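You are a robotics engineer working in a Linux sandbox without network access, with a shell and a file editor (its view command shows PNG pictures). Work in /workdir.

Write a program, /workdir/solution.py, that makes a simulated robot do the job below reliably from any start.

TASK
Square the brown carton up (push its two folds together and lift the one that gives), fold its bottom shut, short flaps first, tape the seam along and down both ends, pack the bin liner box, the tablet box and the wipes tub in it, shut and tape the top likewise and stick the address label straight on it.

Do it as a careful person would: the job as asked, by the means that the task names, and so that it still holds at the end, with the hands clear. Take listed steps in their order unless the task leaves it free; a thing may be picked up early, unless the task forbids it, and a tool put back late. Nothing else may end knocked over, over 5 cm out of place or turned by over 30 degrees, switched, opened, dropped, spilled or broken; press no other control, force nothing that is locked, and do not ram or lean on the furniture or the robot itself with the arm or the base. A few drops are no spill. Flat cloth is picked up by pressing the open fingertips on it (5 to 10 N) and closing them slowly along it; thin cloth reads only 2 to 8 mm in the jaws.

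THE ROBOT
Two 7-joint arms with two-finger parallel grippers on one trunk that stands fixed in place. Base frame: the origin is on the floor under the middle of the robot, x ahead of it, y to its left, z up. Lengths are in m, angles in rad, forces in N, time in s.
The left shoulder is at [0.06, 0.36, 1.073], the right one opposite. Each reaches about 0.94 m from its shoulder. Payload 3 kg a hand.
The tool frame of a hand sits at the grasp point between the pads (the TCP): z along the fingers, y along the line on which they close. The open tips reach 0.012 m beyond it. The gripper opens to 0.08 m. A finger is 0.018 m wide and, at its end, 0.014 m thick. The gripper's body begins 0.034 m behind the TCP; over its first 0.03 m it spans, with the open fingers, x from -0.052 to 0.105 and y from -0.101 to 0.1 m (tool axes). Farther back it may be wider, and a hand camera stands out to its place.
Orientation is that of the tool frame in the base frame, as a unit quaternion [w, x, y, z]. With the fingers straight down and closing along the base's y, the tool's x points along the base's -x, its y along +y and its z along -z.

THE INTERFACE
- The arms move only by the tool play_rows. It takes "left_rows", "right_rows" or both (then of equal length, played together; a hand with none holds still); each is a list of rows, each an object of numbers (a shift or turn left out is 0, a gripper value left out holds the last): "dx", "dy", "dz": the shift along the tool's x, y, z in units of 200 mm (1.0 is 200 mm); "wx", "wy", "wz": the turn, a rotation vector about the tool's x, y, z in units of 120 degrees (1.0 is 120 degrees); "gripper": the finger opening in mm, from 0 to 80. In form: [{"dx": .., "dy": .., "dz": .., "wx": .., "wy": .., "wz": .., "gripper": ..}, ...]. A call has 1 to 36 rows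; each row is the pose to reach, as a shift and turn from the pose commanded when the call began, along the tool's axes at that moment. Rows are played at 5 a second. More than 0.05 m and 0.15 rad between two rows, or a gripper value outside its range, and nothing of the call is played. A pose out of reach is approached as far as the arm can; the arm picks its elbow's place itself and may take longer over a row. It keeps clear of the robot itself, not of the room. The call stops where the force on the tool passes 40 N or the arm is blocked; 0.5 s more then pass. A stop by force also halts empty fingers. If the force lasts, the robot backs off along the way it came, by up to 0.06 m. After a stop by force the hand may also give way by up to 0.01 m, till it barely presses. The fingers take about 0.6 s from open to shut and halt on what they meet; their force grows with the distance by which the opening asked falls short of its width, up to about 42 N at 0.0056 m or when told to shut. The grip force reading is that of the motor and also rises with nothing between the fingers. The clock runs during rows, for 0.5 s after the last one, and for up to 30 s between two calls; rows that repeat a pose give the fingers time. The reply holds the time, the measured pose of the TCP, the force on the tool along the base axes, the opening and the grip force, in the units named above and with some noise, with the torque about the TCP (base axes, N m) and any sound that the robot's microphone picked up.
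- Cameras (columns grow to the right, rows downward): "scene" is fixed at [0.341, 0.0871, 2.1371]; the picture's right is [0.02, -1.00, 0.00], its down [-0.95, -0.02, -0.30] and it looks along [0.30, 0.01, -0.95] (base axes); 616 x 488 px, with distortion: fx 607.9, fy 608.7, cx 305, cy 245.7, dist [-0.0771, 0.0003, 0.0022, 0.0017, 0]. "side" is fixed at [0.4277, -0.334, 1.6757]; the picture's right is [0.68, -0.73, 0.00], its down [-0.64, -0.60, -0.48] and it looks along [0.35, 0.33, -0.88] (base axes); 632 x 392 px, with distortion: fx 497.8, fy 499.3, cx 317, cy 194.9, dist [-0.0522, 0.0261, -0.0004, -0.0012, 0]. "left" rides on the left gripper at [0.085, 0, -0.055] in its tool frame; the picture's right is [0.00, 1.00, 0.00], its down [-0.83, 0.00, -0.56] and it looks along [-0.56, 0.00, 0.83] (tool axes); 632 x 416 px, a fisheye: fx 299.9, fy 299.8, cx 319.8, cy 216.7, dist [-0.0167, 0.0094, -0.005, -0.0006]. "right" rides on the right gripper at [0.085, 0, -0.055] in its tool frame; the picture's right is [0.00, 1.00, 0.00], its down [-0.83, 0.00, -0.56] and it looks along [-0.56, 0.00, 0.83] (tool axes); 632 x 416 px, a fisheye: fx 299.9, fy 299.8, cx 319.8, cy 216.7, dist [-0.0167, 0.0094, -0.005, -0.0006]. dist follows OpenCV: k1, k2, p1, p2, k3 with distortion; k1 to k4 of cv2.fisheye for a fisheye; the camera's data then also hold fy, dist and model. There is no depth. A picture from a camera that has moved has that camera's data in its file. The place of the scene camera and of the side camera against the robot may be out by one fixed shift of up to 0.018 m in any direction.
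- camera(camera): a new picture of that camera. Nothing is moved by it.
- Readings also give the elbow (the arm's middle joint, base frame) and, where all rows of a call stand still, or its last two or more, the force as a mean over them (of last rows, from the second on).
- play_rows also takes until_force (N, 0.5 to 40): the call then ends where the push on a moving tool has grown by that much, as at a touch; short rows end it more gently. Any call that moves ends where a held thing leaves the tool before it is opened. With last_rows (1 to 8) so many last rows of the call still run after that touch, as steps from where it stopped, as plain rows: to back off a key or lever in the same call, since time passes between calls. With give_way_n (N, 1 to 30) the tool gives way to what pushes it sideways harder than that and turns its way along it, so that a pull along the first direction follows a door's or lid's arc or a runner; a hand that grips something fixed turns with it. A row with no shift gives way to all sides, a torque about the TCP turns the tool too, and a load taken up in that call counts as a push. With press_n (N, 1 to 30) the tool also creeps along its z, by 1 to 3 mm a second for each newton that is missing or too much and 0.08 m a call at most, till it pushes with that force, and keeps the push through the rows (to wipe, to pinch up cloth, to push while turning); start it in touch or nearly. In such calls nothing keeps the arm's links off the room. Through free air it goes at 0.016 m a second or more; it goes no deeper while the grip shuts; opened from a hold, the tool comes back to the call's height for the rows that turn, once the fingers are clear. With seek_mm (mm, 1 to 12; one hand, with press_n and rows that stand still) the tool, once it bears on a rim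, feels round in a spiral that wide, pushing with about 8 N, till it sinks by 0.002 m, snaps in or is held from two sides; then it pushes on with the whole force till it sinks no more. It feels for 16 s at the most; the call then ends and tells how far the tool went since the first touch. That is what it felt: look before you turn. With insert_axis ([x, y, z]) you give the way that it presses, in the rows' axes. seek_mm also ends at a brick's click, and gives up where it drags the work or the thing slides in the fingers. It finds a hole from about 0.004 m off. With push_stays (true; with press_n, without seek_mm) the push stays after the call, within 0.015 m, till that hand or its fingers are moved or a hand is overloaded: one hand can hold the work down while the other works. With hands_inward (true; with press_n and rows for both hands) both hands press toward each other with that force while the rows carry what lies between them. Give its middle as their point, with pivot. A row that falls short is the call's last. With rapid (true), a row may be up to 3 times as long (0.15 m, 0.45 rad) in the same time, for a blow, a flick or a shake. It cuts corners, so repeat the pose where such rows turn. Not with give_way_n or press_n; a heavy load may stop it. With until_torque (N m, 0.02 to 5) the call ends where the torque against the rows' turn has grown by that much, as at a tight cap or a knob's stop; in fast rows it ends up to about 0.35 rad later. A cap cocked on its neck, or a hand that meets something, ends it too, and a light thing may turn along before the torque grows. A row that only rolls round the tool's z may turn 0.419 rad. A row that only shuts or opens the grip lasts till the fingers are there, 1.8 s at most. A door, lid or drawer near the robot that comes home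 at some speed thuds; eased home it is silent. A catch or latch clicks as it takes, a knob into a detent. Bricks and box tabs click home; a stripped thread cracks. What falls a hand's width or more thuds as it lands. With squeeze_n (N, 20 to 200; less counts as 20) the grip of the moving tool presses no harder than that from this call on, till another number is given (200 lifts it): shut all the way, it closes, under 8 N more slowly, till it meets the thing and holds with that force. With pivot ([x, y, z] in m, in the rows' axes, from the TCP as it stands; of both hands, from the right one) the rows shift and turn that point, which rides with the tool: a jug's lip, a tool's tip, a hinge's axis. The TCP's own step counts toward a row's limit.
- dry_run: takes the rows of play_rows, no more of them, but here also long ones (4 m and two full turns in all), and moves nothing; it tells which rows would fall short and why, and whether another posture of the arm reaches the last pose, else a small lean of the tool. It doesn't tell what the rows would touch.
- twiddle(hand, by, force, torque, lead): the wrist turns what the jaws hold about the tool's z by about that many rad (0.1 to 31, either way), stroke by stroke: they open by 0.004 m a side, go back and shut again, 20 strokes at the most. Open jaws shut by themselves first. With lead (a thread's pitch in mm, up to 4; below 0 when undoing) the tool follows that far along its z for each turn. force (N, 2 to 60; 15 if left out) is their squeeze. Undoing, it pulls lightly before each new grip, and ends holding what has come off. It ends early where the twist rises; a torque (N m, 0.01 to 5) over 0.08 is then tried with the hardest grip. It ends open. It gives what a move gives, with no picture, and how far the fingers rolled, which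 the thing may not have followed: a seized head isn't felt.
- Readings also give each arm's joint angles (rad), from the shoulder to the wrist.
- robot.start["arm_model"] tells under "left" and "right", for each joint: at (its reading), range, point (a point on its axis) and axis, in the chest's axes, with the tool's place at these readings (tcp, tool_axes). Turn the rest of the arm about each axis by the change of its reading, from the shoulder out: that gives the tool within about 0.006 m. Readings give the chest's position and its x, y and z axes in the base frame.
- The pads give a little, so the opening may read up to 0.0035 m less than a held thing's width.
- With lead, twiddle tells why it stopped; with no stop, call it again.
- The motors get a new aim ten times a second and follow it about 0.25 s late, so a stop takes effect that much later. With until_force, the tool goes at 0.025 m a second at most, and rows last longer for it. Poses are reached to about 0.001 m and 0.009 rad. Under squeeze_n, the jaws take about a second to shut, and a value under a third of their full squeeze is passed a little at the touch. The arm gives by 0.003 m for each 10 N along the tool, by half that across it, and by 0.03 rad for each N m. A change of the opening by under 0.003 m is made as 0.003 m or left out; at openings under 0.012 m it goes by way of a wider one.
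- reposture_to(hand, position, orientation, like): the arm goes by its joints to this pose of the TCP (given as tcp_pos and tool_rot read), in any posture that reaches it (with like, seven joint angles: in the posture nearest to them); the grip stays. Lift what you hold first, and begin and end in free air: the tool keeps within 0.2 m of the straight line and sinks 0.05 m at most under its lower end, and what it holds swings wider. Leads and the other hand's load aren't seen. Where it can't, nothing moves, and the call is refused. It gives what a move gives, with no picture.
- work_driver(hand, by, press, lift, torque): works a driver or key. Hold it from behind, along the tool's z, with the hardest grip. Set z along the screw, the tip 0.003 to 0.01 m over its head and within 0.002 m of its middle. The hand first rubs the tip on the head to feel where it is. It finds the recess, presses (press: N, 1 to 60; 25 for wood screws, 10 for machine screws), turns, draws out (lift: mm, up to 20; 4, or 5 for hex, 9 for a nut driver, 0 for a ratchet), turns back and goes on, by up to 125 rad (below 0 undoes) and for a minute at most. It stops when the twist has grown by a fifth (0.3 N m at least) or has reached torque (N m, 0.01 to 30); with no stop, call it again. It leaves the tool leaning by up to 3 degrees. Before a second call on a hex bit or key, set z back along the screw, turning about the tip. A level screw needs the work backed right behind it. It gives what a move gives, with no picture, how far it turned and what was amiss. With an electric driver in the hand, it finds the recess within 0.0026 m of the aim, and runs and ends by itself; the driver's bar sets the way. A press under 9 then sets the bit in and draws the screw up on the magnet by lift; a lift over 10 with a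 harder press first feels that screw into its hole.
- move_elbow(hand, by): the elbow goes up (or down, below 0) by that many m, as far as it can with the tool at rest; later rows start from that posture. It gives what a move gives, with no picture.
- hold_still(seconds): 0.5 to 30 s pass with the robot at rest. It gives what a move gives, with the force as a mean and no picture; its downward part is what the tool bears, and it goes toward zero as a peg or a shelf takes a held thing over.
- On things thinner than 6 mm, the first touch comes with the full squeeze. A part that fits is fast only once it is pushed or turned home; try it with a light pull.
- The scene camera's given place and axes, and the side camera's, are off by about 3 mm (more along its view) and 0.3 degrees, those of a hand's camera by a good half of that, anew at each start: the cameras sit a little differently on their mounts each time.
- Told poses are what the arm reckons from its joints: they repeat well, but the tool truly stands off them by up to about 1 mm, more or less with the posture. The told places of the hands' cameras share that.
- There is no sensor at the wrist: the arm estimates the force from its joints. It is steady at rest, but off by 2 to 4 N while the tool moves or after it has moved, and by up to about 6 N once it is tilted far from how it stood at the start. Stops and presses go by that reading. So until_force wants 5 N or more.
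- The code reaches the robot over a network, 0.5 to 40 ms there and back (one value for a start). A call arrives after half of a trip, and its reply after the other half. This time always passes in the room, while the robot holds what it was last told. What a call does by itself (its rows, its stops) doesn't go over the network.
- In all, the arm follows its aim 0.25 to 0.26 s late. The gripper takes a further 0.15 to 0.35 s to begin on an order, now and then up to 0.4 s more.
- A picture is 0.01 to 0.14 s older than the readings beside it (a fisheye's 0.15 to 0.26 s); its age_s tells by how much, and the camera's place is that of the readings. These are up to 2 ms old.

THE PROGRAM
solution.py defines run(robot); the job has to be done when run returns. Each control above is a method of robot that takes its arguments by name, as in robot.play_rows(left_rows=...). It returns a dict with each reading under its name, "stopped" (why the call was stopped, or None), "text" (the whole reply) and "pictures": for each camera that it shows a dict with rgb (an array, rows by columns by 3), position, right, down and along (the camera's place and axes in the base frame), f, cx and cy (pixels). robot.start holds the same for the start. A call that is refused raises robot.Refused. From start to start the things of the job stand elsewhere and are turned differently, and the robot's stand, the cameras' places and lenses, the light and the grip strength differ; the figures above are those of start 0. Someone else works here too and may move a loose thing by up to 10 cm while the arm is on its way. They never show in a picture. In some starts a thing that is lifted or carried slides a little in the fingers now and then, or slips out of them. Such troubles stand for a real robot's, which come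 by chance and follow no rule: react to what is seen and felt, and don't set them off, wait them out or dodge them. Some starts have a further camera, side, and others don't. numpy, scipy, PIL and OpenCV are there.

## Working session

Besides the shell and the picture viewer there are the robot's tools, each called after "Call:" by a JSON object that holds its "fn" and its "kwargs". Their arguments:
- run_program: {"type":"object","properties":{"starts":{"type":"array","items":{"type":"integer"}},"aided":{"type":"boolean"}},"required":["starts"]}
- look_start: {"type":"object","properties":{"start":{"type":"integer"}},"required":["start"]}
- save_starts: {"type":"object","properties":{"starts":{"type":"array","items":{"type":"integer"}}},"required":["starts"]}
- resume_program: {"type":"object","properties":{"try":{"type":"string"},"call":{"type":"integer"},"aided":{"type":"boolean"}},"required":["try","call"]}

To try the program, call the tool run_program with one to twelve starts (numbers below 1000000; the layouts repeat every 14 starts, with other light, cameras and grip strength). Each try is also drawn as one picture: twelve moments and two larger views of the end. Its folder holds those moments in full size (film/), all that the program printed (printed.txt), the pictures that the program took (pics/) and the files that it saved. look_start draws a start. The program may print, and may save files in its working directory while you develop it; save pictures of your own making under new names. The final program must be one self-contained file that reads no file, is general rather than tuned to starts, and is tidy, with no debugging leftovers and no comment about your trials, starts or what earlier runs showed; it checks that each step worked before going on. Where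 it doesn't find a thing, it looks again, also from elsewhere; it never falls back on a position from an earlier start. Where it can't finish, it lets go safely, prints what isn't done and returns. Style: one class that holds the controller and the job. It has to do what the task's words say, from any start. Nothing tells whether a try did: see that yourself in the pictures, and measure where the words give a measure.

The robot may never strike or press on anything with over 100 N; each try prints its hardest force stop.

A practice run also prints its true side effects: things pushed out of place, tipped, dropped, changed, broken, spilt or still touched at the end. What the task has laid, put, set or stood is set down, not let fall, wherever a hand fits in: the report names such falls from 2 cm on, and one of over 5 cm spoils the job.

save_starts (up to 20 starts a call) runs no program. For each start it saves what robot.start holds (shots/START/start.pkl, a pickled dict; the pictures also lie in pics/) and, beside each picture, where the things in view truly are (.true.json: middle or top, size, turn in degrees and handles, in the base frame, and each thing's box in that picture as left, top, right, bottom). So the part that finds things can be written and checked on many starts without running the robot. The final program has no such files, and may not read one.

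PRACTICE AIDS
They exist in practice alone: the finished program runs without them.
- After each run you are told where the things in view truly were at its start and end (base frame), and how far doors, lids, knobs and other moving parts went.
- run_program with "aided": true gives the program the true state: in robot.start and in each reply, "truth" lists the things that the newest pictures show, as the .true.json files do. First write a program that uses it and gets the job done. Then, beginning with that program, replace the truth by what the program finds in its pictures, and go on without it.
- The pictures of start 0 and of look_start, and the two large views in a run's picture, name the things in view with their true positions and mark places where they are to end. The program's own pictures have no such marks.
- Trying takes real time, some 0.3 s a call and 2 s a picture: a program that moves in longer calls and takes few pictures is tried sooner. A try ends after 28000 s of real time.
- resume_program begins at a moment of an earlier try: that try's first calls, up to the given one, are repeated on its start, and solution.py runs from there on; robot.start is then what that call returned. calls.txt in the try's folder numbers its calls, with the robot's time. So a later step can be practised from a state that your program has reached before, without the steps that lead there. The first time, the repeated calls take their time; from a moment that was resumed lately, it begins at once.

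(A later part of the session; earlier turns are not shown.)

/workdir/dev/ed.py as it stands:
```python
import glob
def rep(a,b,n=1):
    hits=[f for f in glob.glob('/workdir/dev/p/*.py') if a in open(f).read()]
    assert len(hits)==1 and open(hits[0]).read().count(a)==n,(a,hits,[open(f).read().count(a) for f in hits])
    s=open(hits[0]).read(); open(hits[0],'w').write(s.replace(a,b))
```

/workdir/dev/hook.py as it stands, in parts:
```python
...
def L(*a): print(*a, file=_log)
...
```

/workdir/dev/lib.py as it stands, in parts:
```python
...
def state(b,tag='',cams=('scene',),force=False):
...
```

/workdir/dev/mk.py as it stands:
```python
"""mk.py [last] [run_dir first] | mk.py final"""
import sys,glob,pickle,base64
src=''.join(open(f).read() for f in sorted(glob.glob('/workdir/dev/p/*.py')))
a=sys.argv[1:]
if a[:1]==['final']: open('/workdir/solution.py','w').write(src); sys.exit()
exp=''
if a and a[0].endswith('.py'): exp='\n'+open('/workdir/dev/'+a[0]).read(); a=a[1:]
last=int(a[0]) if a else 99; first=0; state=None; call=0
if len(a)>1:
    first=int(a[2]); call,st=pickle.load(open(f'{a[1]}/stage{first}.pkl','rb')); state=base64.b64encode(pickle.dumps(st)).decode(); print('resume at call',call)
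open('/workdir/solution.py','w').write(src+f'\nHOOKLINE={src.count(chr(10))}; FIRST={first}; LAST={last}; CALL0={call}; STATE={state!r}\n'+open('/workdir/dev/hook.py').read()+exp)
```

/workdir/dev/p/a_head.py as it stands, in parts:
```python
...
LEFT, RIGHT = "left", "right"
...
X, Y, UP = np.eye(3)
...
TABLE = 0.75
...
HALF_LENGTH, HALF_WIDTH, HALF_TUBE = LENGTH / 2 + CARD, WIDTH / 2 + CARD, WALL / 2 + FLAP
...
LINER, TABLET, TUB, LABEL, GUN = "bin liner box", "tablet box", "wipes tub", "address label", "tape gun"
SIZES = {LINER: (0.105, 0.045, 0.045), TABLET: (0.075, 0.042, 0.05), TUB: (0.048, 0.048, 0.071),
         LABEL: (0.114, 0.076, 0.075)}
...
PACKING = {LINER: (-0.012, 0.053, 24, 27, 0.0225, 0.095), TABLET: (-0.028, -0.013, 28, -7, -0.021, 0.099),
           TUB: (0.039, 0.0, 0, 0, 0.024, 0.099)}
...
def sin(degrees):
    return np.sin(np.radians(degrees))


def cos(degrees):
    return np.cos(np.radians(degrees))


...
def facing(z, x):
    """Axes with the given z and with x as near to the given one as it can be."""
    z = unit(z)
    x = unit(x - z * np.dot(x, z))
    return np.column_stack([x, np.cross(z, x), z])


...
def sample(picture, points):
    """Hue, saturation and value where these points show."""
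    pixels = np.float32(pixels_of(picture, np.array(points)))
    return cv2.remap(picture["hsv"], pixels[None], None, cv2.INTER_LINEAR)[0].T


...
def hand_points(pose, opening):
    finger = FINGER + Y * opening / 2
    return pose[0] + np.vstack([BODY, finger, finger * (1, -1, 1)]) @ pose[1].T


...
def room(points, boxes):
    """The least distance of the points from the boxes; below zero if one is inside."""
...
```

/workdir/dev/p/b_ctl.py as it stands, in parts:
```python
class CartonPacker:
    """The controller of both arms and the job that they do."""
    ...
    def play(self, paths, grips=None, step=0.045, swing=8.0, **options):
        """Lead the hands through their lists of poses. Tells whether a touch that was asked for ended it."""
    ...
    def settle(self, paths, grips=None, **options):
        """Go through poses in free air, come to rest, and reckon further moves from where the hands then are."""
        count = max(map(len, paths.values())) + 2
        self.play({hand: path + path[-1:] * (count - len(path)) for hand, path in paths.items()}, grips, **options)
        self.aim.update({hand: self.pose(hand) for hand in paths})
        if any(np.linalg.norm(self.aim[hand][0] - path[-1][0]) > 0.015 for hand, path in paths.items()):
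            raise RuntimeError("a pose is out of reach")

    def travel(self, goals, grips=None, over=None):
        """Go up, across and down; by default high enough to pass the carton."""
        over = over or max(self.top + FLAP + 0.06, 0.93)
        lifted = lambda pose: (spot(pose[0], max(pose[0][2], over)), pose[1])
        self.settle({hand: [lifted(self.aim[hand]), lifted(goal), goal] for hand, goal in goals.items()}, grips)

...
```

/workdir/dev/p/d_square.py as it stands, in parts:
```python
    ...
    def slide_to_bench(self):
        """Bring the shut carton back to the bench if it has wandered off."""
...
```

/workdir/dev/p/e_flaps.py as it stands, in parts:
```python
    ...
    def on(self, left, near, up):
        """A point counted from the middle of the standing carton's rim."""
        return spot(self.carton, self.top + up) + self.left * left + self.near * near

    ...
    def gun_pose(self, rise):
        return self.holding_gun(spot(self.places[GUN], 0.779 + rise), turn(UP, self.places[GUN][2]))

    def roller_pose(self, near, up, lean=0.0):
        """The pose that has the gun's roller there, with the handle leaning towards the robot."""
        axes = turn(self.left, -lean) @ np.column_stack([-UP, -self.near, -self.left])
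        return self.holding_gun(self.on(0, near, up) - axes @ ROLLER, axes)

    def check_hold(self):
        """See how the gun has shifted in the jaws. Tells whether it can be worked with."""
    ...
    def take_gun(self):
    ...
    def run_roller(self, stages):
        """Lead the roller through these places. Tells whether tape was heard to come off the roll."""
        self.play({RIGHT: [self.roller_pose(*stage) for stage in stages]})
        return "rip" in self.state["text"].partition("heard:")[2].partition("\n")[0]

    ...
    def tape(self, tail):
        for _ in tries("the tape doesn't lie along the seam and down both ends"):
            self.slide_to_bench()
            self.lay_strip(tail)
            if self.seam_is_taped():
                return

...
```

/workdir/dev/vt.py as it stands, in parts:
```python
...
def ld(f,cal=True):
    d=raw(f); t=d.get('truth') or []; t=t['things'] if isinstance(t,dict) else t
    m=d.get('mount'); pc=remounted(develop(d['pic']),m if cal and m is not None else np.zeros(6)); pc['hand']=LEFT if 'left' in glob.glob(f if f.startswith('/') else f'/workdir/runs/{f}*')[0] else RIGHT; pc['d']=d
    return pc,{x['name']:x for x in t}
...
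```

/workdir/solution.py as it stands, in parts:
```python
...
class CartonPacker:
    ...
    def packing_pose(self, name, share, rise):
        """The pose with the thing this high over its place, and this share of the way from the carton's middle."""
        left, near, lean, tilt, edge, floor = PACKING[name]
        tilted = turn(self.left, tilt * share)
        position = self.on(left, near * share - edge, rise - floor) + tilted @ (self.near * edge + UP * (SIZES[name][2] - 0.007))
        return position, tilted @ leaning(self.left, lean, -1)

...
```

View /workdir/dev/v.png

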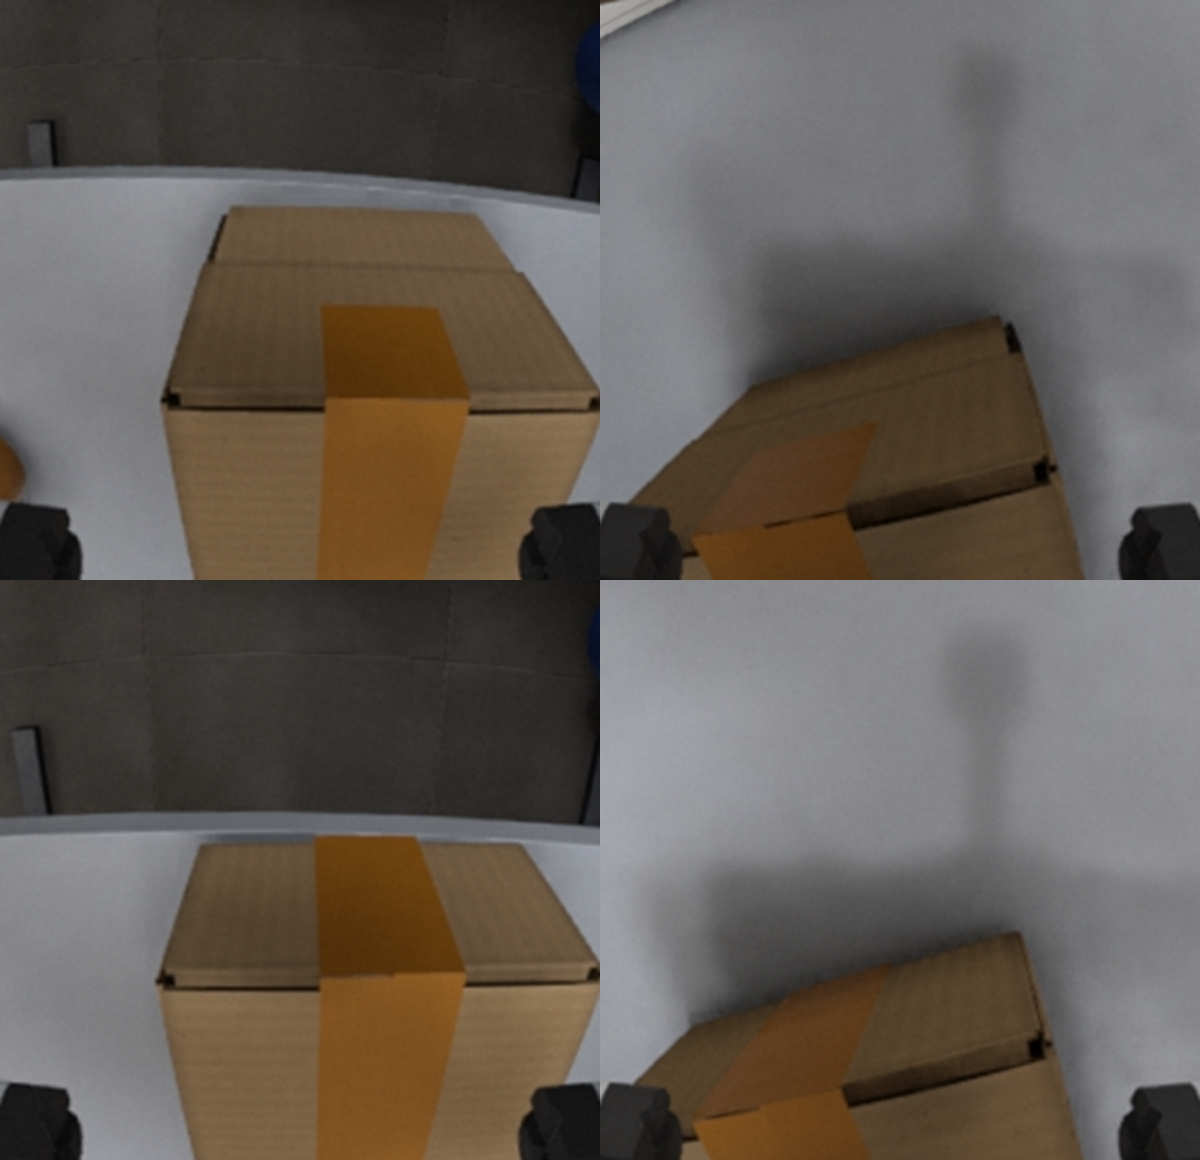

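```bash
cd /workdir/dev; cat > x_snap.py <<'EOF'
def experiment(job):
    self = job
    job.slide_to_bench()
    def straddle(height):
        return self.on(0, 0.078, height + 0.012), facing(-UP, self.near)
    self.travel({LEFT: straddle(0.06), RIGHT: self.gun_pose(0.2)}, {LEFT: 0.036})
    self.play({LEFT: [straddle(-0.003)]}, step=0.01)
    self.take_gun(); tail = 0.03
    start = self.roller_pose(-0.14, 0.1 - tail)
    self.settle({RIGHT: [(np.array([0.68, -0.36, 1.12]), self.aim[RIGHT][1]), (np.array([0.72, -0.3, 1.18]), start[1]), start]}, step=0.035)
    self.check_hold()
    self.settle({RIGHT: [self.roller_pose(-0.14, up - tail) for up in (0.08, 0)]}, step=0.02)
    self.run_roller([(near, -tail) for near in (-0.134, -0.128, -0.124, -0.12, -0.117, -0.116, -0.116, -0.116)])
    heard = lambda: self.state["text"].partition("heard:")[2].partition("\n")[0]
    L('SNAP touch', heard())
    for up in np.r_[np.arange(-0.032, -0.063, -0.002), np.arange(-0.06, -0.03, 0.002)]:
        self.run_roller([(-0.116, up)]); L(f'SNAP {up*1000:.0f}', heard())
EOF
python3 mk.py x_snap.py 15 ../runs/054_start42 15
python3 - <<'EOF'
from vt import *
j=CartonPacker.__new__(CartonPacker)
for c,end in ((154,1),(156,-1)):
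    pc,_=ld(f'054_start42/c{c}'); j.carton=pc['d']['carton']; j.top=pc['d']['top']
    ups=np.arange(-0.04,-0.07,-0.001); s=sample(pc,[j.on(0,end*HALF_LENGTH,u) for u in ups])[1]
    print(c,[(int(u*1000),round(float(v),2)) for u,v in zip(ups,s)][8:24])
j.carton=np.array([.66,-.06,0,0.]); j.top=.8525
for name in PACKING:
  print(name)
  for share in (0,.25,.5,.7,.85,1):
    rise=0.06-0.052*share if share<1 else 0
    P=hand_points(j.packing_pose(name,share,rise),SIZES[name][1]+.012*(share==1))-j.on(0,0,0)
    e=P[P[:,2]<.072]; w=P[P[:,2]<0.002]
    q=np.c_[np.abs(P[:,1])-.075,P[:,2]]; u=np.array([sin(42),cos(42)]); t=np.clip(q@u,0,.076); dd=np.linalg.norm(q-np.outer(t,u),axis=1).min()
    print('  ',share,'z',round(j.packing_pose(name,share,rise)[0][2],3),'ahead',round(.11-e[:,0].max(),4),'near',round(.11+e[:,0].min(),4),'walls',[round(.075-s,4) for s in (w[:,1].max(),-w[:,1].min())] if len(w) else '', 'flaps',round(dd,4))
EOF
grep -A1 "pack:" ../runs/050_start35/log.txt | cut -c1-120 | grep -v "^--" | head -30
```

```text
resume at call 283
154 [(-48, 0.86), (-49, 0.86), (-50, 0.87), (-51, 0.87), (-52, 0.86), (-53, 0.86), (-54, 0.84), (-55, 0.81), (-56, 0.75), (-57, 0.69), (-58, 0.61), (-59, 0.55), (-60, 0.5), (-61, 0.47), (-62, 0.46), (-63, 0.45)]
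156 [(-48, 0.61), (-49, 0.61), (-50, 0.62), (-51, 0.62), (-52, 0.62), (-53, 0.63), (-54, 0.63), (-55, 0.64), (-56, 0.64), (-57, 0.64), (-58, 0.65), (-59, 0.65), (-60, 0.65), (-61, 0.65), (-62, 0.65), (-63, 0.64)]
bin liner box
   0 z 0.856 ahead 0.009 near 0.009 walls [np.float64(0.0792), np.float64(0.0499)] flaps 0.0311
   0.25 z 0.845 ahead 0.0075 near 0.0037 walls [np.float64(0.0723), np.float64(0.0499)] flaps 0.0236
   0.5 z 0.834 ahead 0.0036 near 0.0 walls [np.float64(0.0212), np.float64(0.0499)] flaps 0.018
   0.7 z 0.824 ahead 0.003 near -0.0018 walls [np.float64(0.0167), np.float64(0.0499)] flaps 0.0131
   0.85 z 0.817 ahead 0.0033 near -0.0027 walls [np.float64(0.0122), np.float64(0.0499)] flaps 0.009
   1 z 0.802 ahead 0.0042 near -0.0031 walls [np.float64(0.0078), np.float64(0.0499)] flaps 0.0039
tablet box
   0 z 0.856 ahead 0.009 near 0.009 walls [np.float64(0.0955), np.float64(0.0334)] flaps 0.0335
   0.25 z 0.844 ahead 0.0077 near 0.0084 walls [np.float64(0.0875), np.float64(0.0334)] flaps 0.0348
   0.5 z 0.832 ahead 0.0066 near 0.007 walls [np.float64(0.036), np.float64(0.0334)] flaps 0.0287
   0.7 z 0.822 ahead 0.0057 near 0.0056 walls [np.float64(0.0308), np.float64(0.0334)] flaps 0.0226
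   0.85 z 0.814 ahead 0.0052 near 0.005 walls [np.float64(0.0256), np.float64(0.0334)] flaps 0.0174
   1 z 0.799 ahead 0.0046 near 0.0043 walls [np.float64(0.0205), np.float64(0.0334)] flaps 0.0067
wipes tub
   0 z 0.878 ahead 0.009 near 0.009 walls  flaps 0.03
   0.25 z 0.864 ahead 0.009 near 0.009 walls [np.float64(0.027), np.float64(0.105)] flaps 0.0263
   0.5 z 0.852 ahead 0.009 near 0.009 walls [np.float64(0.027), np.float64(0.105)] flaps 0.0176
   0.7 z 0.841 ahead 0.009 near 0.009 walls [np.float64(0.027), np.float64(0.105)] flaps 0.0106
   0.85 z 0.833 ahead 0.009 near 0.009 walls [np.float64(0.027), np.float64(0.105)] flaps 0.0054
   1 z 0.818 ahead 0.009 near 0.009 walls [np.float64(0.015), np.float64(0.093)] flaps 0.0022
219 pic left pick:646<pack:710
   SPOT bin liner box True [ 0.5995  0.4402 60.0374] sc 1.00 err [-0.5 -0.8] 0.0 z0.772 tilt 0
220 t529 pick:656<pack:710  |l [599 440 833] F[0.0 1.2 -0.2] w69.0 g0 T[0.06 0.01 0.01] q[-0.5 0.4 0.3 2.3 -1.2 0.5 -1.2
221 t531 pick:657<pack:710  |l [600 441 789] F[0.0 0.9 1.2] w69.0 g0 T[0.00 0.10 0.02] q[-0.4 0.5 0.3 2.2 -1.3 0.5 -1.1]
222 t533 jaws:469<pick:658  |l [600 441 789] F[0.0 0.8 1.3] w44.1 g23 T[-0.01 0.08 0.02] q[-0.4 0.5 0.3 2.2 -1.3 0.5 -1.
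223 t534 pick:660<pack:710  |l [600 440 818] F[-0.5 -1.1 -0.6] w44.1 g23 T[0.07 0.00 -0.06] q[-0.5 0.4 0.3 2.3 -1.2 0.5 
224 t536 pick:661<pack:710  |l [600 441 918] F[-0.7 1.5 -2.1] w44.1 g23 T[-0.06 -0.08 -0.08] q[-0.5 0.2 0.4 2.3 -0.9 0.5
225 t543 travel:491<pack:715  |l [661 177 996] F[0.5 0.3 -1.0] w44.1 g23 T[-0.01 0.12 -0.14] q[-0.2 0.3 0.5 1.9 0.4 0.9 
226 t544 travel:491<pack:715  |l [661 177 996] F[0.4 0.3 -1.2] w44.1 g23 T[-0.02 0.11 -0.14] q[-0.2 0.3 0.5 1.9 0.4 0.9 
227 t546 pack:716<pack_goods:734  |l [659 -72 994] F[0.6 0.1 -0.4] w44.1 g23 T[-0.09 0.23 -0.23] q[0.2 0.6 0.5 1.6 0.1 0
228 t554 pack:718<pack_goods:734  |l [624 -72 810] F[-1.3 0.1 0.3] w44.1 g23 T[-0.01 -0.11 0.28] q[0.3 1.0 0.4 1.3 0.3 1
229 t556 pack:719<pack_goods:734  |l [624 -72 802] F[0.3 0.5 2.4] w44.1 g23 T[0.04 -0.13 0.13] q[0.3 1.0 0.4 1.3 0.3 1.1
230 t557 jaws:469<release:474  |l [624 -72 802] F[-0.3 0.6 3.1] w57.3 g0 T[0.11 -0.10 0.11] q[0.3 1.0 0.4 1.3 0.3 1.1 2.
231 t560 pack:724<pack_goods:734  |l [658 -72 1005] F[-0.1 0.0 -0.5] w57.3 g0 T[-0.05 0.15 -0.13] q[0.3 0.6 0.3 1.6 0.3 
232 t562 travel:491<is_packed:702  |l [658 -88 1026] F[-0.3 0.6 0.1] w80.0 g0 T[-0.13 0.09 -0.11] q[0.3 0.6 0.3 1.5 0.3 
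251 pic left pick:646<pack:710
   SPOT tablet box True [  0.6008   0.4405 -89.9279] sc 1.00 err [-1.2 -1.5] 0.1 z0.775 tilt 0
252 t604 pick:656<pack:710  |l [601 440 838] F[-0.2 0.6 1.8] w65.9 g0 T[-0.06 0.08 -0.11] q[-1.0 0.6 0.7 2.1 0.1 0.7 1.2
253 t607 pick:657<pack:710  |l [600 440 793] F[-0.8 0.5 1.8] w65.9 g0 T[-0.04 0.00 -0.04] q[-0.9 0.7 0.7 2.1 0.1 0.6 1.1
254 t608 jaws:469<pick:658  |l [600 440 793] F[-1.0 0.8 1.7] w41.7 g24 T[-0.05 -0.06 -0.04] q[-0.9 0.7 0.7 2.1 0.1 0.6 1
255 t610 pick:660<pack:710  |l [600 440 823] F[-0.1 0.3 -1.0] w41.7 g23 T[-0.03 0.25 -0.20] q[-1.0 0.6 0.7 2.1 0.1 0.7 1
256 t611 pick:661<pack:710  |l [601 441 923] F[-0.4 -0.3 -1.2] w41.7 g23 T[0.01 -0.05 -0.16] q[-1.1 0.4 0.9 2.1 0.2 0.9 
257 t614 travel:491<pack:715  |l [661 161 996] F[-0.5 0.6 -1.0] w41.7 g23 T[-0.17 -0.08 -0.04] q[-0.6 0.5 0.9 1.9 0.2 0.
258 t616 pack:716<pack_goods:734  |l [659 -89 997] F[-1.2 0.5 -0.6] w41.7 g24 T[-0.02 -0.06 -0.11] q[0.2 0.6 0.5 1.6 0.2
259 t624 pack:718<pack_goods:734  |l [666 -89 819] F[-0.4 -0.8 -1.0] w41.7 g24 T[0.07 0.06 -0.17] q[0.3 0.9 0.4 1.6 0.3 
     >> stopped in row 23 (left hand): the force on the tool changed by as much as was asked; the commanded pose now lie
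261 t628 pack:724<pack_goods:734  |l [658 -89 1007] F[-0.2 0.0 0.1] w53.8 g0 T[0.02 -0.02 -0.09] q[0.3 0.6 0.4 1.5 0.3 0
262 t630 travel:491<is_packed:702  |l [658 -89 1028] F[-0.5 -0.2 1.0] w80.0 g0 T[-0.05 -0.04 -0.24] q[0.3 0.6 0.4 1.5 0.
268 pic left pick:646<pack:710
   SPOT wipes tub True [0.6004 0.2595 0.    ] sc 1.00 err [-2.6 -0.5] 39.0 z0.785 tilt 0
```

```bash
cd /workdir/dev; cat > t_pk.py <<'EOF'
from vt import *
j=CartonPacker.__new__(CartonPacker)
j.carton=np.array([.66,-.06,0,0.]); j.top=.8525
def rep(name,prm,boxes):
  PACKING[name]=prm; o=[]
  for share in (.25,.5,.7,.85,1):
    rise=0.06-0.052*share if share<1 else 0
    P0=hand_points(j.packing_pose(name,share,rise),SIZES[name][1]+.012*(share==1)); P=P0-j.on(0,0,0)
    e=P[P[:,2]<.072]; w=P[P[:,2]<0.002]
    q=np.c_[np.abs(P[:,1])-.075,P[:,2]]; u=np.array([sin(42),cos(42)]); t=np.clip(q@u,0,.076); dd=np.linalg.norm(q-np.outer(t,u),axis=1).min()
    o.append([.11-e[:,0].max(),.11+e[:,0].min(),.075-np.abs(w[:,1]).max() if len(w) else .1,dd,P0[:,2].min()-.7575,room(P0,boxes)])
  print(name[:6],prm,'ahead,near,walls,flaps,floor,goods',(np.min(o,0)*1000).round(1))
for near,tilt,left in ((.053,27,-.012),(.058,32,-.012),(.061,34,-.012),(.061,34,-.015),(.064,36,-.015)):
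    rep(LINER,(left,near,24,tilt,.0225,.095),[])
for ln in (.053,.061):
  B=[(j.on(-.012,ln,0)*(1,1,0)+UP*TABLE,90,.0525,.0225,.0525)]
  for near,tilt in ((-.013,-7),(-.016,-7),(-.012,-4),(-.008,0),(-.014,-5)):
    rep(TABLET,(-.028,near,28,tilt,-.021,.099),B)
  rep(TUB,PACKING[TUB],B+[(j.on(-.028,-.013,0)*(1,1,0)+UP*TABLE,90,.0375,.021,.0535)])
  rep(TUB,(.036,0,0,0,.024,.099),B+[(j.on(-.028,-.013,0)*(1,1,0)+UP*TABLE,90,.0375,.021,.0535)])
EOF
python3 t_pk.py
```

```text
bin li (-0.012, 0.053, 24, 27, 0.0225, 0.095) ahead,near,walls,flaps,floor,goods [   3.    -3.1    7.8    3.9   11.7 1000. ]
bin li (-0.012, 0.058, 24, 32, 0.0225, 0.095) ahead,near,walls,flaps,floor,goods [  -0.2    0.8    7.8    0.9    9.2 1000. ]
bin li (-0.012, 0.061, 24, 34, 0.0225, 0.095) ahead,near,walls,flaps,floor,goods [  -0.6    1.2    7.8    0.5    6.3 1000. ]
bin li (-0.015, 0.061, 24, 34, 0.0225, 0.095) ahead,near,walls,flaps,floor,goods [  -0.6    1.2   10.8    0.3    6.3 1000. ]
bin li (-0.015, 0.064, 24, 36, 0.0225, 0.095) ahead,near,walls,flaps,floor,goods [  -0.9    1.7   10.8    1.1    2.8 1000. ]
tablet (-0.028, -0.013, 28, -7, -0.021, 0.099) ahead,near,walls,flaps,floor,goods [ 4.6  4.3 20.5  6.7 21.5 -3.2]
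tablet (-0.028, -0.016, 28, -7, -0.021, 0.099) ahead,near,walls,flaps,floor,goods [ 1.6  7.3 20.5  6.7 21.5 -0.4]
tablet (-0.028, -0.012, 28, -4, -0.021, 0.099) ahead,near,walls,flaps,floor,goods [ 1.7  9.9 20.5  6.9 22.7 -1.8]
tablet (-0.028, -0.008, 28, 0, -0.021, 0.099) ahead,near,walls,flaps,floor,goods [ 1.  11.  20.5  6.6 24.2 -2.5]
tablet (-0.028, -0.014, 28, -5, -0.021, 0.099) ahead,near,walls,flaps,floor,goods [ 1.   9.8 20.5  6.8 22.3 -0.6]
wipes  (0.039, 0.0, 0, 0, 0.024, 0.099) ahead,near,walls,flaps,floor,goods [ 9.   9.  15.   2.2 48.   3. ]
wipes  (0.036, 0, 0, 0, 0.024, 0.099) ahead,near,walls,flaps,floor,goods [ 9.  9. 18.  3. 48.  3.]
tablet (-0.028, -0.013, 28, -7, -0.021, 0.099) ahead,near,walls,flaps,floor,goods [ 4.6  4.3 20.5  6.7 21.5 -0.4]
tablet (-0.028, -0.016, 28, -7, -0.021, 0.099) ahead,near,walls,flaps,floor,goods [ 1.6  7.3 20.5  6.7 21.5 -0.4]
tablet (-0.028, -0.012, 28, -4, -0.021, 0.099) ahead,near,walls,flaps,floor,goods [ 1.7  9.9 20.5  6.9 22.7  1.5]
tablet (-0.028, -0.008, 28, 0, -0.021, 0.099) ahead,near,walls,flaps,floor,goods [ 1.  11.  20.5  6.6 24.2  3.9]
tablet (-0.028, -0.014, 28, -5, -0.021, 0.099) ahead,near,walls,flaps,floor,goods [ 1.   9.8 20.5  6.8 22.3  0.9]
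wipes  (0.036, 0, 0, 0, 0.024, 0.099) ahead,near,walls,flaps,floor,goods [ 9.  9. 18.  3. 48.  3.]
wipes  (0.036, 0, 0, 0, 0.024, 0.099) ahead,near,walls,flaps,floor,goods [ 9.  9. 18.  3. 48.  3.]
```

Call:
{"fn": "resume_program", "kwargs": {"try": "054_start42", "call": 283, "aided": false}}

```text
start 42: the program ran to its end; ended at 781 s after 48 calls; force stops 0; side effects: parcel back top is still touched; parcel front top is still touched; parcel gun is still touched; tablet box was let fall 2 cm into its place; picture: runs/055_start42/film.png
truly, at the start (base frame, m): brown carton middle [0.74, 0.025, 0.752], turned -90.0 degrees; bin liner box middle [0.708, 0.396, 0.772], turned 97.0 degrees; brown carton inside top [0.695, 0.025, 0.828], turned -90.0 degrees; tablet box middle [0.768, 0.261, 0.775], turned -127.0 degrees; wipes tub middle [0.607, 0.333, 0.785], turned 42.0 degrees; address label middle [0.875, 0.31, 0.825], turned -90.0 degrees; brown carton back bottom flap middle [0.651, -0.125, 0.761], turned to 0.0 degrees (shut 90.0, open 0.0); brown carton right bottom flap middle [0.655, -0.16, 0.754], turned to -0.0 degrees (shut 90.0, open 0.0); brown carton back wall middle [0.74, -0.125, 0.761], turned to 178.0 degrees (shut 90.0, open 0.0); brown carton right wall middle [0.74, -0.161, 0.754], turned to 2.0 degrees (shut 90.0, open 0.0); brown carton front bottom flap middle [0.651, 0.025, 0.752], turned to 0.0 degrees (shut 90.0, open 0.0); brown carton right top flap middle [0.825, -0.16, 0.754], turned to -0.0 degrees (shut 90.0, open 0.0); brown carton back top flap middle [0.829, -0.125, 0.761], turned to 0.0 degrees (shut 90.0, open 0.0); red tape gun middle [0.749, -0.386, 0.779], turned 10.0 degrees; brown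 carton left bottom flap middle [0.655, 0.06, 0.758], turned to 0.0 degrees (shut 90.0, open 0.0); brown carton left wall middle [0.74, 0.06, 0.758], turned to 2.0 degrees (shut 90.0, open 0.0)
truly, at the end (base frame, m): brown carton middle [0.654, -0.133, 0.802], turned -180.0 degrees; address label middle [0.875, 0.31, 0.825], turned -90.0 degrees; brown carton right top flap middle [0.58, -0.057, 0.849], turned to 90.0 degrees (shut 90.0, open 0.0); red tape gun middle [0.823, -0.056, 0.962], turned -11.0 degrees; brown carton right wall middle [0.542, -0.057, 0.802], turned to 89.5 degrees (shut 90.0, open 0.0); brown carton back top flap middle [0.653, -0.018, 0.853], turned to 90.3 degrees (shut 90.0, open 0.0); brown carton front top flap middle [0.654, -0.095, 0.853], turned to 90.3 degrees (shut 90.0, open 0.0); brown carton right bottom flap middle [0.58, -0.057, 0.755], turned to 89.7 degrees (shut 90.0, open 0.0); brown carton back wall middle [0.652, 0.02, 0.802], turned to 90.5 degrees (shut 90.0, open 0.0); brown carton back bottom flap middle [0.653, -0.018, 0.752], turned to 90.0 degrees (shut 90.0, open 0.0); brown carton front bottom flap middle [0.654, -0.095, 0.752], turned to 90.0 degrees (shut 90.0, open 0.0); brown carton left top flap middle [0.727, -0.056, 0.849], turned to 90.0 degrees (shut 90.0, open 0.0); brown carton left bottom flap middle [0.727, -0.056, 0.755], turned to 89.7 degrees (shut 90.0, open 0.0); brown carton left wall middle [0.765, -0.056, 0.802], turned to 89.5 degrees (shut 90.0, open 0.0); leaflet middle [1.099, -0.08, 0.883], turned -90.0 degrees; label feeder middle [0.901, 0.31, 0.787], turned -90.0 degrees
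truly, parts that move: brown carton back bottom flap turns from 90 (shut) to 0 (open) degrees: 0 at the start, -42.8 to 90.3 on the way, 90 at the end; brown carton right bottom flap turns from 90 (shut) to 0 (open) degrees: -0 at the start, -0 to 107.1 on the way, 89.7 at the end; brown carton back wall turns from 90 (shut) to 0 (open) degrees: 178 at the start, 89.9 to 178 on the way, 90.5 at the end; brown carton right wall turns from 90 (shut) to 0 (open) degrees: 2 at the start, 2 to 90.1 on the way, 89.5 at the end; brown carton front bottom flap turns from 90 (shut) to 0 (open) degrees: 0 at the start, -43.1 to 90.3 on the way, 90 at the end; brown carton right top flap turns from 90 (shut) to 0 (open) degrees: -0 at the start, -0 to 107.3 on the way, 90 at the end; brown carton back top flap turns from 90 (shut) to 0 (open) degrees: 0 at the start, -74.5 to 90.3 on the way, 90.3 at the end; brown carton left bottom flap turns from 90 (shut) to 0 (open) degrees: 0 at the start, 0 to 106.8 on the way, 89.7 at the end
The carton is packed, taped and labelled.
```

```bash
cd /workdir; grep "^SNAP" runs/055_start42/log.txt | tr '\n' ';'
```

```text
SNAP touch  rip;SNAP -32 ;SNAP -34 ;SNAP -36  rip;SNAP -38 ;SNAP -40 ;SNAP -42 ;SNAP -44 ;SNAP -46 ;SNAP -48  snap, rip;SNAP -50 ;SNAP -52 ;SNAP -54 ;SNAP -56 ;SNAP -58 ;SNAP -60 ;SNAP -62  rip;SNAP -60 ;SNAP -58  rip;SNAP -56 ;SNAP -54 ;SNAP -52 ;SNAP -50 ;SNAP -48 ;SNAP -46  snap, rip;SNAP -44 ;SNAP -42 ;SNAP -40 ;SNAP -38 ;SNAP -36 ;SNAP -34  rip;SNAP -32 ;
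```

```bash
cd /workdir/dev; sed -i 's/^for near,tilt,left in .*/for near,tilt,left in ((.06,31,-.012),(.061,32,-.012),(.062,33,-.012),(.063,33,-.014)):/; /^for ln in/,$d' t_pk.py; python3 t_pk.py; python3 - <<'EOF'
from ed import rep
rep('LINER: (-0.012, 0.053, 24, 27, 0.0225, 0.095), TABLET: (-0.028, -0.013, 28, -7, -0.021, 0.099)','LINER: (-0.012, 0.061, 24, 32, 0.0225, 0.095), TABLET: (-0.028, -0.012, 28, -5, -0.021, 0.099)')
rep('self.tape(0.055)','self.tape(0.044)')
rep('self.tape(0.047)','self.tape(0.05)')
EOF
python3 mk.py
```

```text
bin li (-0.012, 0.06, 24, 31, 0.0225, 0.095) ahead,near,walls,flaps,floor,goods [   2.5   -2.3    7.8    1.5    9.7 1000. ]
bin li (-0.012, 0.061, 24, 32, 0.0225, 0.095) ahead,near,walls,flaps,floor,goods [   1.9   -1.5    7.8    0.9    9.2 1000. ]
bin li (-0.012, 0.062, 24, 33, 0.0225, 0.095) ahead,near,walls,flaps,floor,goods [   1.4   -0.8    7.8    0.2    8.  1000. ]
bin li (-0.014, 0.063, 24, 33, 0.0225, 0.095) ahead,near,walls,flaps,floor,goods [   2.1   -1.6    9.8    1.3    8.  1000. ]
```

Call:
{"fn": "run_program", "kwargs": {"starts": [43,44,45,46], "aided": true}}

```text
start 43: the program ran to its end; ended at 381 s after 152 calls; force stops 0; side effects: none; picture: runs/056_start43/film.png
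truly, at the start (base frame, m): brown carton middle [0.74, 0.025, 0.752], turned -90.0 degrees; bin liner box middle [0.655, 0.329, 0.772], turned 119.0 degrees; brown carton inside top [0.695, 0.025, 0.828], turned -90.0 degrees; tablet box middle [0.798, 0.194, 0.775], turned -126.0 degrees; wipes tub middle [0.719, 0.227, 0.785], turned 177.0 degrees; address label middle [0.875, 0.31, 0.825], turned -90.0 degrees; brown carton back bottom flap middle [0.651, -0.125, 0.761], turned to 0.0 degrees (shut 90.0, open 0.0); brown carton right bottom flap middle [0.655, -0.16, 0.754], turned to -0.0 degrees (shut 90.0, open 0.0); brown carton back wall middle [0.74, -0.125, 0.761], turned to 178.0 degrees (shut 90.0, open 0.0); brown carton right wall middle [0.74, -0.161, 0.754], turned to 2.0 degrees (shut 90.0, open 0.0); brown carton front bottom flap middle [0.651, 0.025, 0.752], turned to 0.0 degrees (shut 90.0, open 0.0); brown carton left bottom flap middle [0.655, 0.06, 0.758], turned to 0.0 degrees (shut 90.0, open 0.0); brown carton left wall middle [0.74, 0.06, 0.758], turned to 2.0 degrees (shut 90.0, open 0.0); brown carton back top flap middle [0.829, -0.125, 0.761], turned to 0.0 degrees (shut 90.0, open 0.0); brown carton right top flap middle [0.825, -0.16, 0.754], turned to -0.0 degrees (shut 90.0, open 0.0); red tape gun middle [0.749, -0.386, 0.779], turned 10.0 degrees
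truly, at the end (base frame, m): brown carton middle [0.66, -0.168, 0.876], turned 1.0 degrees; bin liner box middle [0.655, 0.329, 0.772], turned 119.0 degrees; brown carton inside top [0.659, -0.092, 0.921], turned 1.0 degrees; tablet box middle [0.798, 0.194, 0.775], turned -126.0 degrees; wipes tub middle [0.719, 0.227, 0.785], turned 177.0 degrees; address label middle [0.875, 0.31, 0.825], turned -90.0 degrees; brown carton left bottom flap middle [0.587, -0.093, 0.925], turned to 87.9 degrees (shut 90.0, open 0.0); brown carton front bottom flap middle [0.66, -0.138, 0.95], turned to 52.4 degrees (shut 90.0, open 0.0); brown carton back bottom flap middle [0.661, -0.045, 0.95], turned to 52.5 degrees (shut 90.0, open 0.0); brown carton left wall middle [0.548, -0.093, 0.876], turned to 88.9 degrees (shut 90.0, open 0.0); brown carton back wall middle [0.66, -0.015, 0.876], turned to 91.1 degrees (shut 90.0, open 0.0); brown carton right bottom flap middle [0.734, -0.09, 0.925], turned to 87.9 degrees (shut 90.0, open 0.0); brown carton left top flap middle [0.548, -0.093, 0.792], turned to -0.0 degrees (shut 90.0, open 0.0); brown carton right wall middle [0.772, -0.09, 0.876], turned to 88.9 degrees (shut 90.0, open 0.0); brown carton front top flap middle [0.66, -0.168, 0.788], turned to 1.1 degrees (shut 90.0, open 0.0); brown carton back top flap middle [0.66, -0.015, 0.788], turned to 1.4 degrees (shut 90.0, open 0.0)
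truly, parts that move: brown carton back bottom flap turns from 90 (shut) to 0 (open) degrees: 0 at the start, -73.6 to 90.3 on the way, 52.5 at the end; brown carton right bottom flap turns from 90 (shut) to 0 (open) degrees: -0 at the start, -0 to 107.2 on the way, 87.9 at the end; brown carton back wall turns from 90 (shut) to 0 (open) degrees: 178 at the start, 45.7 to 178 on the way, 91.1 at the end; brown carton right wall turns from 90 (shut) to 0 (open) degrees: 2 at the start, 2 to 134.3 on the way, 88.9 at the end; brown carton front bottom flap turns from 90 (shut) to 0 (open) degrees: 0 at the start, -74.3 to 90.2 on the way, 52.4 at the end; brown carton left bottom flap turns from 90 (shut) to 0 (open) degrees: 0 at the start, -0.6 to 107.1 on the way, 87.9 at the end; brown carton left wall turns from 90 (shut) to 0 (open) degrees: 2 at the start, 2 to 134.3 on the way, 88.9 at the end; brown carton back top flap turns from 90 (shut) to 0 (open) degrees: 0 at the start, -2.4 to 6.4 on the way, 1.4 at the end
trouble in taping the bottom : the arm was stopped: stopped in row 9 (right hand): the held thing left the tool; the commanded pose is now th
trouble in taping the bottom : a pose is out of reach
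trouble in taping the bottom : a pose is out of reach
Given up because a pose is out of reach. Not done: taping the bottom; turning the carton upright; setting it straight again; opening the long top flaps; packing the goods; folding the short top flaps; folding the long top flaps; taping the top; sticking the label on; pressing the label down straight

start 44: the program ran to its end; ended at 1094 s after 457 calls; force stops 0; side effects: parcel label is still touched; picture: runs/056_start44/film.png
truly, at the start (base frame, m): brown carton middle [0.668, -0.035, 0.752], turned -60.0 degrees; bin liner box middle [0.729, 0.339, 0.772], turned 157.0 degrees; brown carton inside top [0.629, -0.057, 0.828], turned -60.0 degrees; tablet box middle [0.764, 0.22, 0.775], turned -75.0 degrees; wipes tub middle [0.843, 0.211, 0.785], turned 99.0 degrees; address label middle [0.853, 0.32, 0.825], turned -87.0 degrees; brown carton back bottom flap middle [0.665, -0.209, 0.761], turned to 0.0 degrees (shut 90.0, open 0.0); brown carton back wall middle [0.742, -0.165, 0.761], turned to 178.0 degrees (shut 90.0, open 0.0); brown carton front bottom flap middle [0.591, -0.079, 0.752], turned to 0.0 degrees (shut 90.0, open 0.0); brown carton left bottom flap middle [0.577, -0.047, 0.758], turned to 0.0 degrees (shut 90.0, open 0.0); brown carton left wall middle [0.65, -0.004, 0.758], turned to 2.0 degrees (shut 90.0, open 0.0); brown carton back top flap middle [0.82, -0.121, 0.761], turned to 0.0 degrees (shut 90.0, open 0.0); brown carton front top flap middle [0.745, 0.009, 0.752], turned to 0.0 degrees (shut 90.0, open 0.0); brown carton left top flap middle [0.724, 0.038, 0.758], turned to 0.0 degrees (shut 90.0, open 0.0); leaflet middle [1.013, -0.149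, 0.883], turned -81.0 degrees; label feeder middle [0.879, 0.321, 0.787], turned -87.0 degrees
truly, at the end (base frame, m): brown carton middle [0.663, -0.149, 0.802], turned -179.0 degrees; bin liner box middle [0.599, -0.086, 0.78], turned 90.0 degrees; brown carton inside top [0.663, -0.072, 0.758], turned -179.0 degrees; tablet box middle [0.674, -0.102, 0.778], turned 91.0 degrees; wipes tub middle [0.661, -0.033, 0.789], turned -141.0 degrees; address label middle [0.542, 0.26, 1.023], turned 0.0 degrees; brown carton front top flap middle [0.663, -0.111, 0.853], turned to 90.2 degrees (shut 90.0, open 0.0); brown carton right top flap middle [0.587, -0.072, 0.849], turned to 89.9 degrees (shut 90.0, open 0.0); brown carton left top flap middle [0.735, -0.072, 0.849], turned to 89.9 degrees (shut 90.0, open 0.0); brown carton back top flap middle [0.659, -0.034, 0.853], turned to 90.2 degrees (shut 90.0, open 0.0); brown carton right wall middle [0.549, -0.073, 0.802], turned to 88.7 degrees (shut 90.0, open 0.0); brown carton left wall middle [0.773, -0.071, 0.802], turned to 88.7 degrees (shut 90.0, open 0.0); brown carton front bottom flap middle [0.663, -0.111, 0.752], turned to 90.0 degrees (shut 90.0, open 0.0); brown carton left bottom flap middle [0.735, -0.072, 0.755], turned to 89.7 degrees (shut 90.0, open 0.0); brown carton back wall middle [0.659, 0.005, 0.802], turned to 91.3 degrees (shut 90.0, open 0.0); brown carton back bottom flap middle [0.659, -0.034, 0.752], turned to 90.0 degrees (shut 90.0, open 0.0)
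truly, parts that move: brown carton back bottom flap turns from 90 (shut) to 0 (open) degrees: 0 at the start, -75.4 to 90.3 on the way, 90 at the end; brown carton back wall turns from 90 (shut) to 0 (open) degrees: 178 at the start, 46.6 to 178 on the way, 91.3 at the end; brown carton front bottom flap turns from 90 (shut) to 0 (open) degrees: 0 at the start, -74.5 to 90.3 on the way, 90 at the end; brown carton left bottom flap turns from 90 (shut) to 0 (open) degrees: 0 at the start, 0 to 107.4 on the way, 89.7 at the end; brown carton left wall turns from 90 (shut) to 0 (open) degrees: 2 at the start, 2 to 133.4 on the way, 88.7 at the end; brown carton back top flap turns from 90 (shut) to 0 (open) degrees: 0 at the start, -75.2 to 90.3 on the way, 90.2 at the end; brown carton front top flap turns from 90 (shut) to 0 (open) degrees: 0 at the start, -74.3 to 90.3 on the way, 90.2 at the end; brown carton left top flap turns from 90 (shut) to 0 (open) degrees: 0 at the start, 0 to 107.4 on the way, 89.9 at the end
trouble in packing the goods : the arm was stopped: stopped in row 4 (left hand): the held thing left the tool; the commanded pose is now the
trouble in taping the top : the tape gun has slipped
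trouble in sticking the label on : the label isn't on the carton
trouble in sticking the label on : not found: address label
trouble in sticking the label on : not found: address label
Given up because not found: address label. Not done: sticking the label on; pressing the label down straight

start 45: the program ran to its end; ended at 629 s after 260 calls; force stops 0; side effects: none; picture: runs/056_start45/film.png
truly, at the start (base frame, m): brown carton middle [0.652, -0.002, 0.752], turned 74.0 degrees; bin liner box middle [0.676, 0.429, 0.772], turned -156.0 degrees; brown carton inside top [0.695, -0.014, 0.828], turned 74.0 degrees; tablet box middle [0.818, 0.35, 0.775], turned 46.0 degrees; wipes tub middle [0.628, 0.339, 0.785], turned -97.0 degrees; address label middle [0.928, 0.32, 0.825], turned -101.0 degrees; brown carton right top flap middle [0.621, 0.199, 0.754], turned to -0.0 degrees (shut 90.0, open 0.0); brown carton back top flap middle [0.608, 0.167, 0.761], turned to 0.0 degrees (shut 90.0, open 0.0); brown carton left wall middle [0.642, -0.036, 0.758], turned to 2.0 degrees (shut 90.0, open 0.0); brown carton left bottom flap middle [0.724, -0.059, 0.758], turned to 0.0 degrees (shut 90.0, open 0.0); brown carton left top flap middle [0.561, -0.012, 0.758], turned to 0.0 degrees (shut 90.0, open 0.0); brown carton front bottom flap middle [0.737, -0.027, 0.752], turned to 0.0 degrees (shut 90.0, open 0.0); brown carton back wall middle [0.693, 0.142, 0.761], turned to 178.0 degrees (shut 90.0, open 0.0); brown carton front top flap middle [0.567, 0.022, 0.752], turned to 0.0 degrees (shut 90.0, open 0.0); brown carton back bottom flap middle [0.779, 0.118, 0.761], turned to 0.0 degrees (shut 90.0, open 0.0); leaflet middle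 [1.006, -0.011, 0.883], turned -103.0 degrees
truly, at the end (base frame, m): brown carton middle [0.661, 0.023, 0.876], turned -177.0 degrees; bin liner box middle [0.676, 0.429, 0.772], turned -156.0 degrees; brown carton inside top [0.665, -0.054, 0.921], turned -177.0 degrees; tablet box middle [0.818, 0.35, 0.775], turned 46.0 degrees; wipes tub middle [0.628, 0.339, 0.785], turned -97.0 degrees; address label middle [0.928, 0.32, 0.825], turned -101.0 degrees; brown carton right bottom flap middle [0.589, -0.058, 0.923], turned to 89.9 degrees (shut 90.0, open 0.0); brown carton back bottom flap middle [0.662, -0.093, 0.927], turned to 90.0 degrees (shut 90.0, open 0.0); brown carton front bottom flap middle [0.663, -0.015, 0.927], turned to 90.2 degrees (shut 90.0, open 0.0); brown carton right wall middle [0.551, -0.059, 0.876], turned to 88.4 degrees (shut 90.0, open 0.0); brown carton left bottom flap middle [0.736, -0.05, 0.923], turned to 89.9 degrees (shut 90.0, open 0.0); brown carton back wall middle [0.664, -0.131, 0.876], turned to 91.6 degrees (shut 90.0, open 0.0); brown carton left wall middle [0.774, -0.049, 0.876], turned to 88.4 degrees (shut 90.0, open 0.0); brown carton right top flap middle [0.551, -0.059, 0.792], turned to -0.0 degrees (shut 90.0, open 0.0); red tape gun middle [0.852, -0.455, 0.779], turned 44.0 degrees; brown carton back top flap middle [0.664, -0.13, 0.788], turned to 2.0 degrees (shut 90.0, open 0.0)
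truly, parts that move: brown carton right top flap turns from 90 (shut) to 0 (open) degrees: -0 at the start, -0 to -0 on the way, -0 at the end; brown carton back top flap turns from 90 (shut) to 0 (open) degrees: 0 at the start, 0 to 2.8 on the way, 2 at the end; brown carton left wall turns from 90 (shut) to 0 (open) degrees: 2 at the start, 2 to 134.3 on the way, 88.4 at the end; brown carton left bottom flap turns from 90 (shut) to 0 (open) degrees: 0 at the start, 0 to 108.4 on the way, 89.9 at the end; brown carton left top flap turns from 90 (shut) to 0 (open) degrees: 0 at the start, 0 to 0 on the way, -0 at the end; brown carton front bottom flap turns from 90 (shut) to 0 (open) degrees: 0 at the start, -74.4 to 90.3 on the way, 90.2 at the end; brown carton back wall turns from 90 (shut) to 0 (open) degrees: 178 at the start, 45.7 to 178 on the way, 91.6 at the end; brown carton front top flap turns from 90 (shut) to 0 (open) degrees: 0 at the start, -0.4 to 7.3 on the way, -0.2 at the end
trouble in taping the bottom : the arm was stopped: stopped in row 7 (right hand): the held thing left the tool; the commanded pose is now th
trouble in taping the bottom : a pose is out of reach
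trouble in taping the bottom : a pose is out of reach
Given up because a pose is out of reach. Not done: taping the bottom; turning the carton upright; setting it straight again; opening the long top flaps; packing the goods; folding the short top flaps; folding the long top flaps; taping the top; sticking the label on; pressing the label down straight

start 46: the program ran to its end; ended at 493 s after 204 calls; force stops 0; side effects: none; picture: runs/056_start46/film.png
truly, at the start (base frame, m): brown carton middle [0.739, 0.019, 0.752], turned -110.0 degrees; bin liner box middle [0.675, 0.335, 0.772], turned 75.0 degrees; brown carton inside top [0.697, 0.035, 0.828], turned -110.0 degrees; tablet box middle [0.761, 0.21, 0.775], turned -21.0 degrees; wipes tub middle [0.634, 0.221, 0.785], turned -86.0 degrees; address label middle [0.88, 0.338, 0.825], turned -78.0 degrees; brown carton back bottom flap middle [0.604, -0.091, 0.761], turned to 0.0 degrees (shut 90.0, open 0.0); brown carton right bottom flap middle [0.595, -0.125, 0.754], turned to -0.0 degrees (shut 90.0, open 0.0); brown carton back wall middle [0.687, -0.122, 0.761], turned to 178.0 degrees (shut 90.0, open 0.0); brown carton back top flap middle [0.771, -0.152, 0.761], turned to 0.0 degrees (shut 90.0, open 0.0); brown carton front bottom flap middle [0.655, 0.05, 0.752], turned to 0.0 degrees (shut 90.0, open 0.0); brown carton left bottom flap middle [0.671, 0.081, 0.758], turned to 0.0 degrees (shut 90.0, open 0.0); brown carton left wall middle [0.751, 0.052, 0.758], turned to 2.0 degrees (shut 90.0, open 0.0); brown carton front top flap middle [0.822, -0.011, 0.752], turned to 0.0 degrees (shut 90.0, open 0.0)
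truly, at the end (base frame, m): brown carton middle [0.669, -0.129, 0.876], turned 3.0 degrees; bin liner box middle [0.675, 0.335, 0.772], turned 75.0 degrees; brown carton inside top [0.665, -0.052, 0.921], turned 3.0 degrees; tablet box middle [0.749, 0.27, 0.775], turned -30.0 degrees; wipes tub middle [0.601, 0.419, 0.785], turned -116.0 degrees; address label middle [0.88, 0.338, 0.825], turned -78.0 degrees; brown carton left bottom flap middle [0.592, -0.056, 0.925], turned to 87.2 degrees (shut 90.0, open 0.0); brown carton front bottom flap middle [0.667, -0.099, 0.951], turned to 52.1 degrees (shut 90.0, open 0.0); brown carton back bottom flap middle [0.664, -0.006, 0.95], turned to 52.3 degrees (shut 90.0, open 0.0); brown carton left wall middle [0.554, -0.057, 0.876], turned to 89.8 degrees (shut 90.0, open 0.0); brown carton right bottom flap middle [0.739, -0.049, 0.925], turned to 87.2 degrees (shut 90.0, open 0.0); brown carton back wall middle [0.662, 0.025, 0.876], turned to 90.2 degrees (shut 90.0, open 0.0); brown carton right wall middle [0.777, -0.047, 0.876], turned to 89.8 degrees (shut 90.0, open 0.0); brown carton left top flap middle [0.554, -0.057, 0.792], turned to -0.0 degrees (shut 90.0, open 0.0); brown carton front top flap middle [0.669, -0.128, 0.788], turned to 0.6 degrees (shut 90.0, open 0.0); brown carton back top flap middle [0.662, 0.024, 0.788], turned to 1.4 degrees (shut 90.0, open 0.0)
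truly, parts that move: brown carton back bottom flap turns from 90 (shut) to 0 (open) degrees: 0 at the start, -73.5 to 90.3 on the way, 52.3 at the end; brown carton right bottom flap turns from 90 (shut) to 0 (open) degrees: -0 at the start, -0 to 107.3 on the way, 87.2 at the end; brown carton back wall turns from 90 (shut) to 0 (open) degrees: 178 at the start, 45.8 to 178 on the way, 90.2 at the end; brown carton back top flap turns from 90 (shut) to 0 (open) degrees: 0 at the start, -2.1 to 13.4 on the way, 1.4 at the end; brown carton front bottom flap turns from 90 (shut) to 0 (open) degrees: 0 at the start, -74.2 to 90 on the way, 52.1 at the end; brown carton left bottom flap turns from 90 (shut) to 0 (open) degrees: 0 at the start, -0.1 to 107 on the way, 87.2 at the end; brown carton left wall turns from 90 (shut) to 0 (open) degrees: 2 at the start, 2 to 134.2 on the way, 89.8 at the end; brown carton front top flap turns from 90 (shut) to 0 (open) degrees: 0 at the start, 0 to 5.5 on the way, 0.6 at the end
trouble in taping the bottom : the arm was stopped: stopped in row 31 (right hand): the held thing left the tool; the commanded pose is now t
trouble in taping the bottom : not found: tape gun
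trouble in taping the bottom : not found: tape gun
Given up because not found: tape gun. Not done: taping the bottom; turning the carton upright; setting it straight again; opening the long top flaps; packing the goods; folding the short top flaps; folding the long top flaps; taping the top; sticking the label on; pressing the label down straight
```

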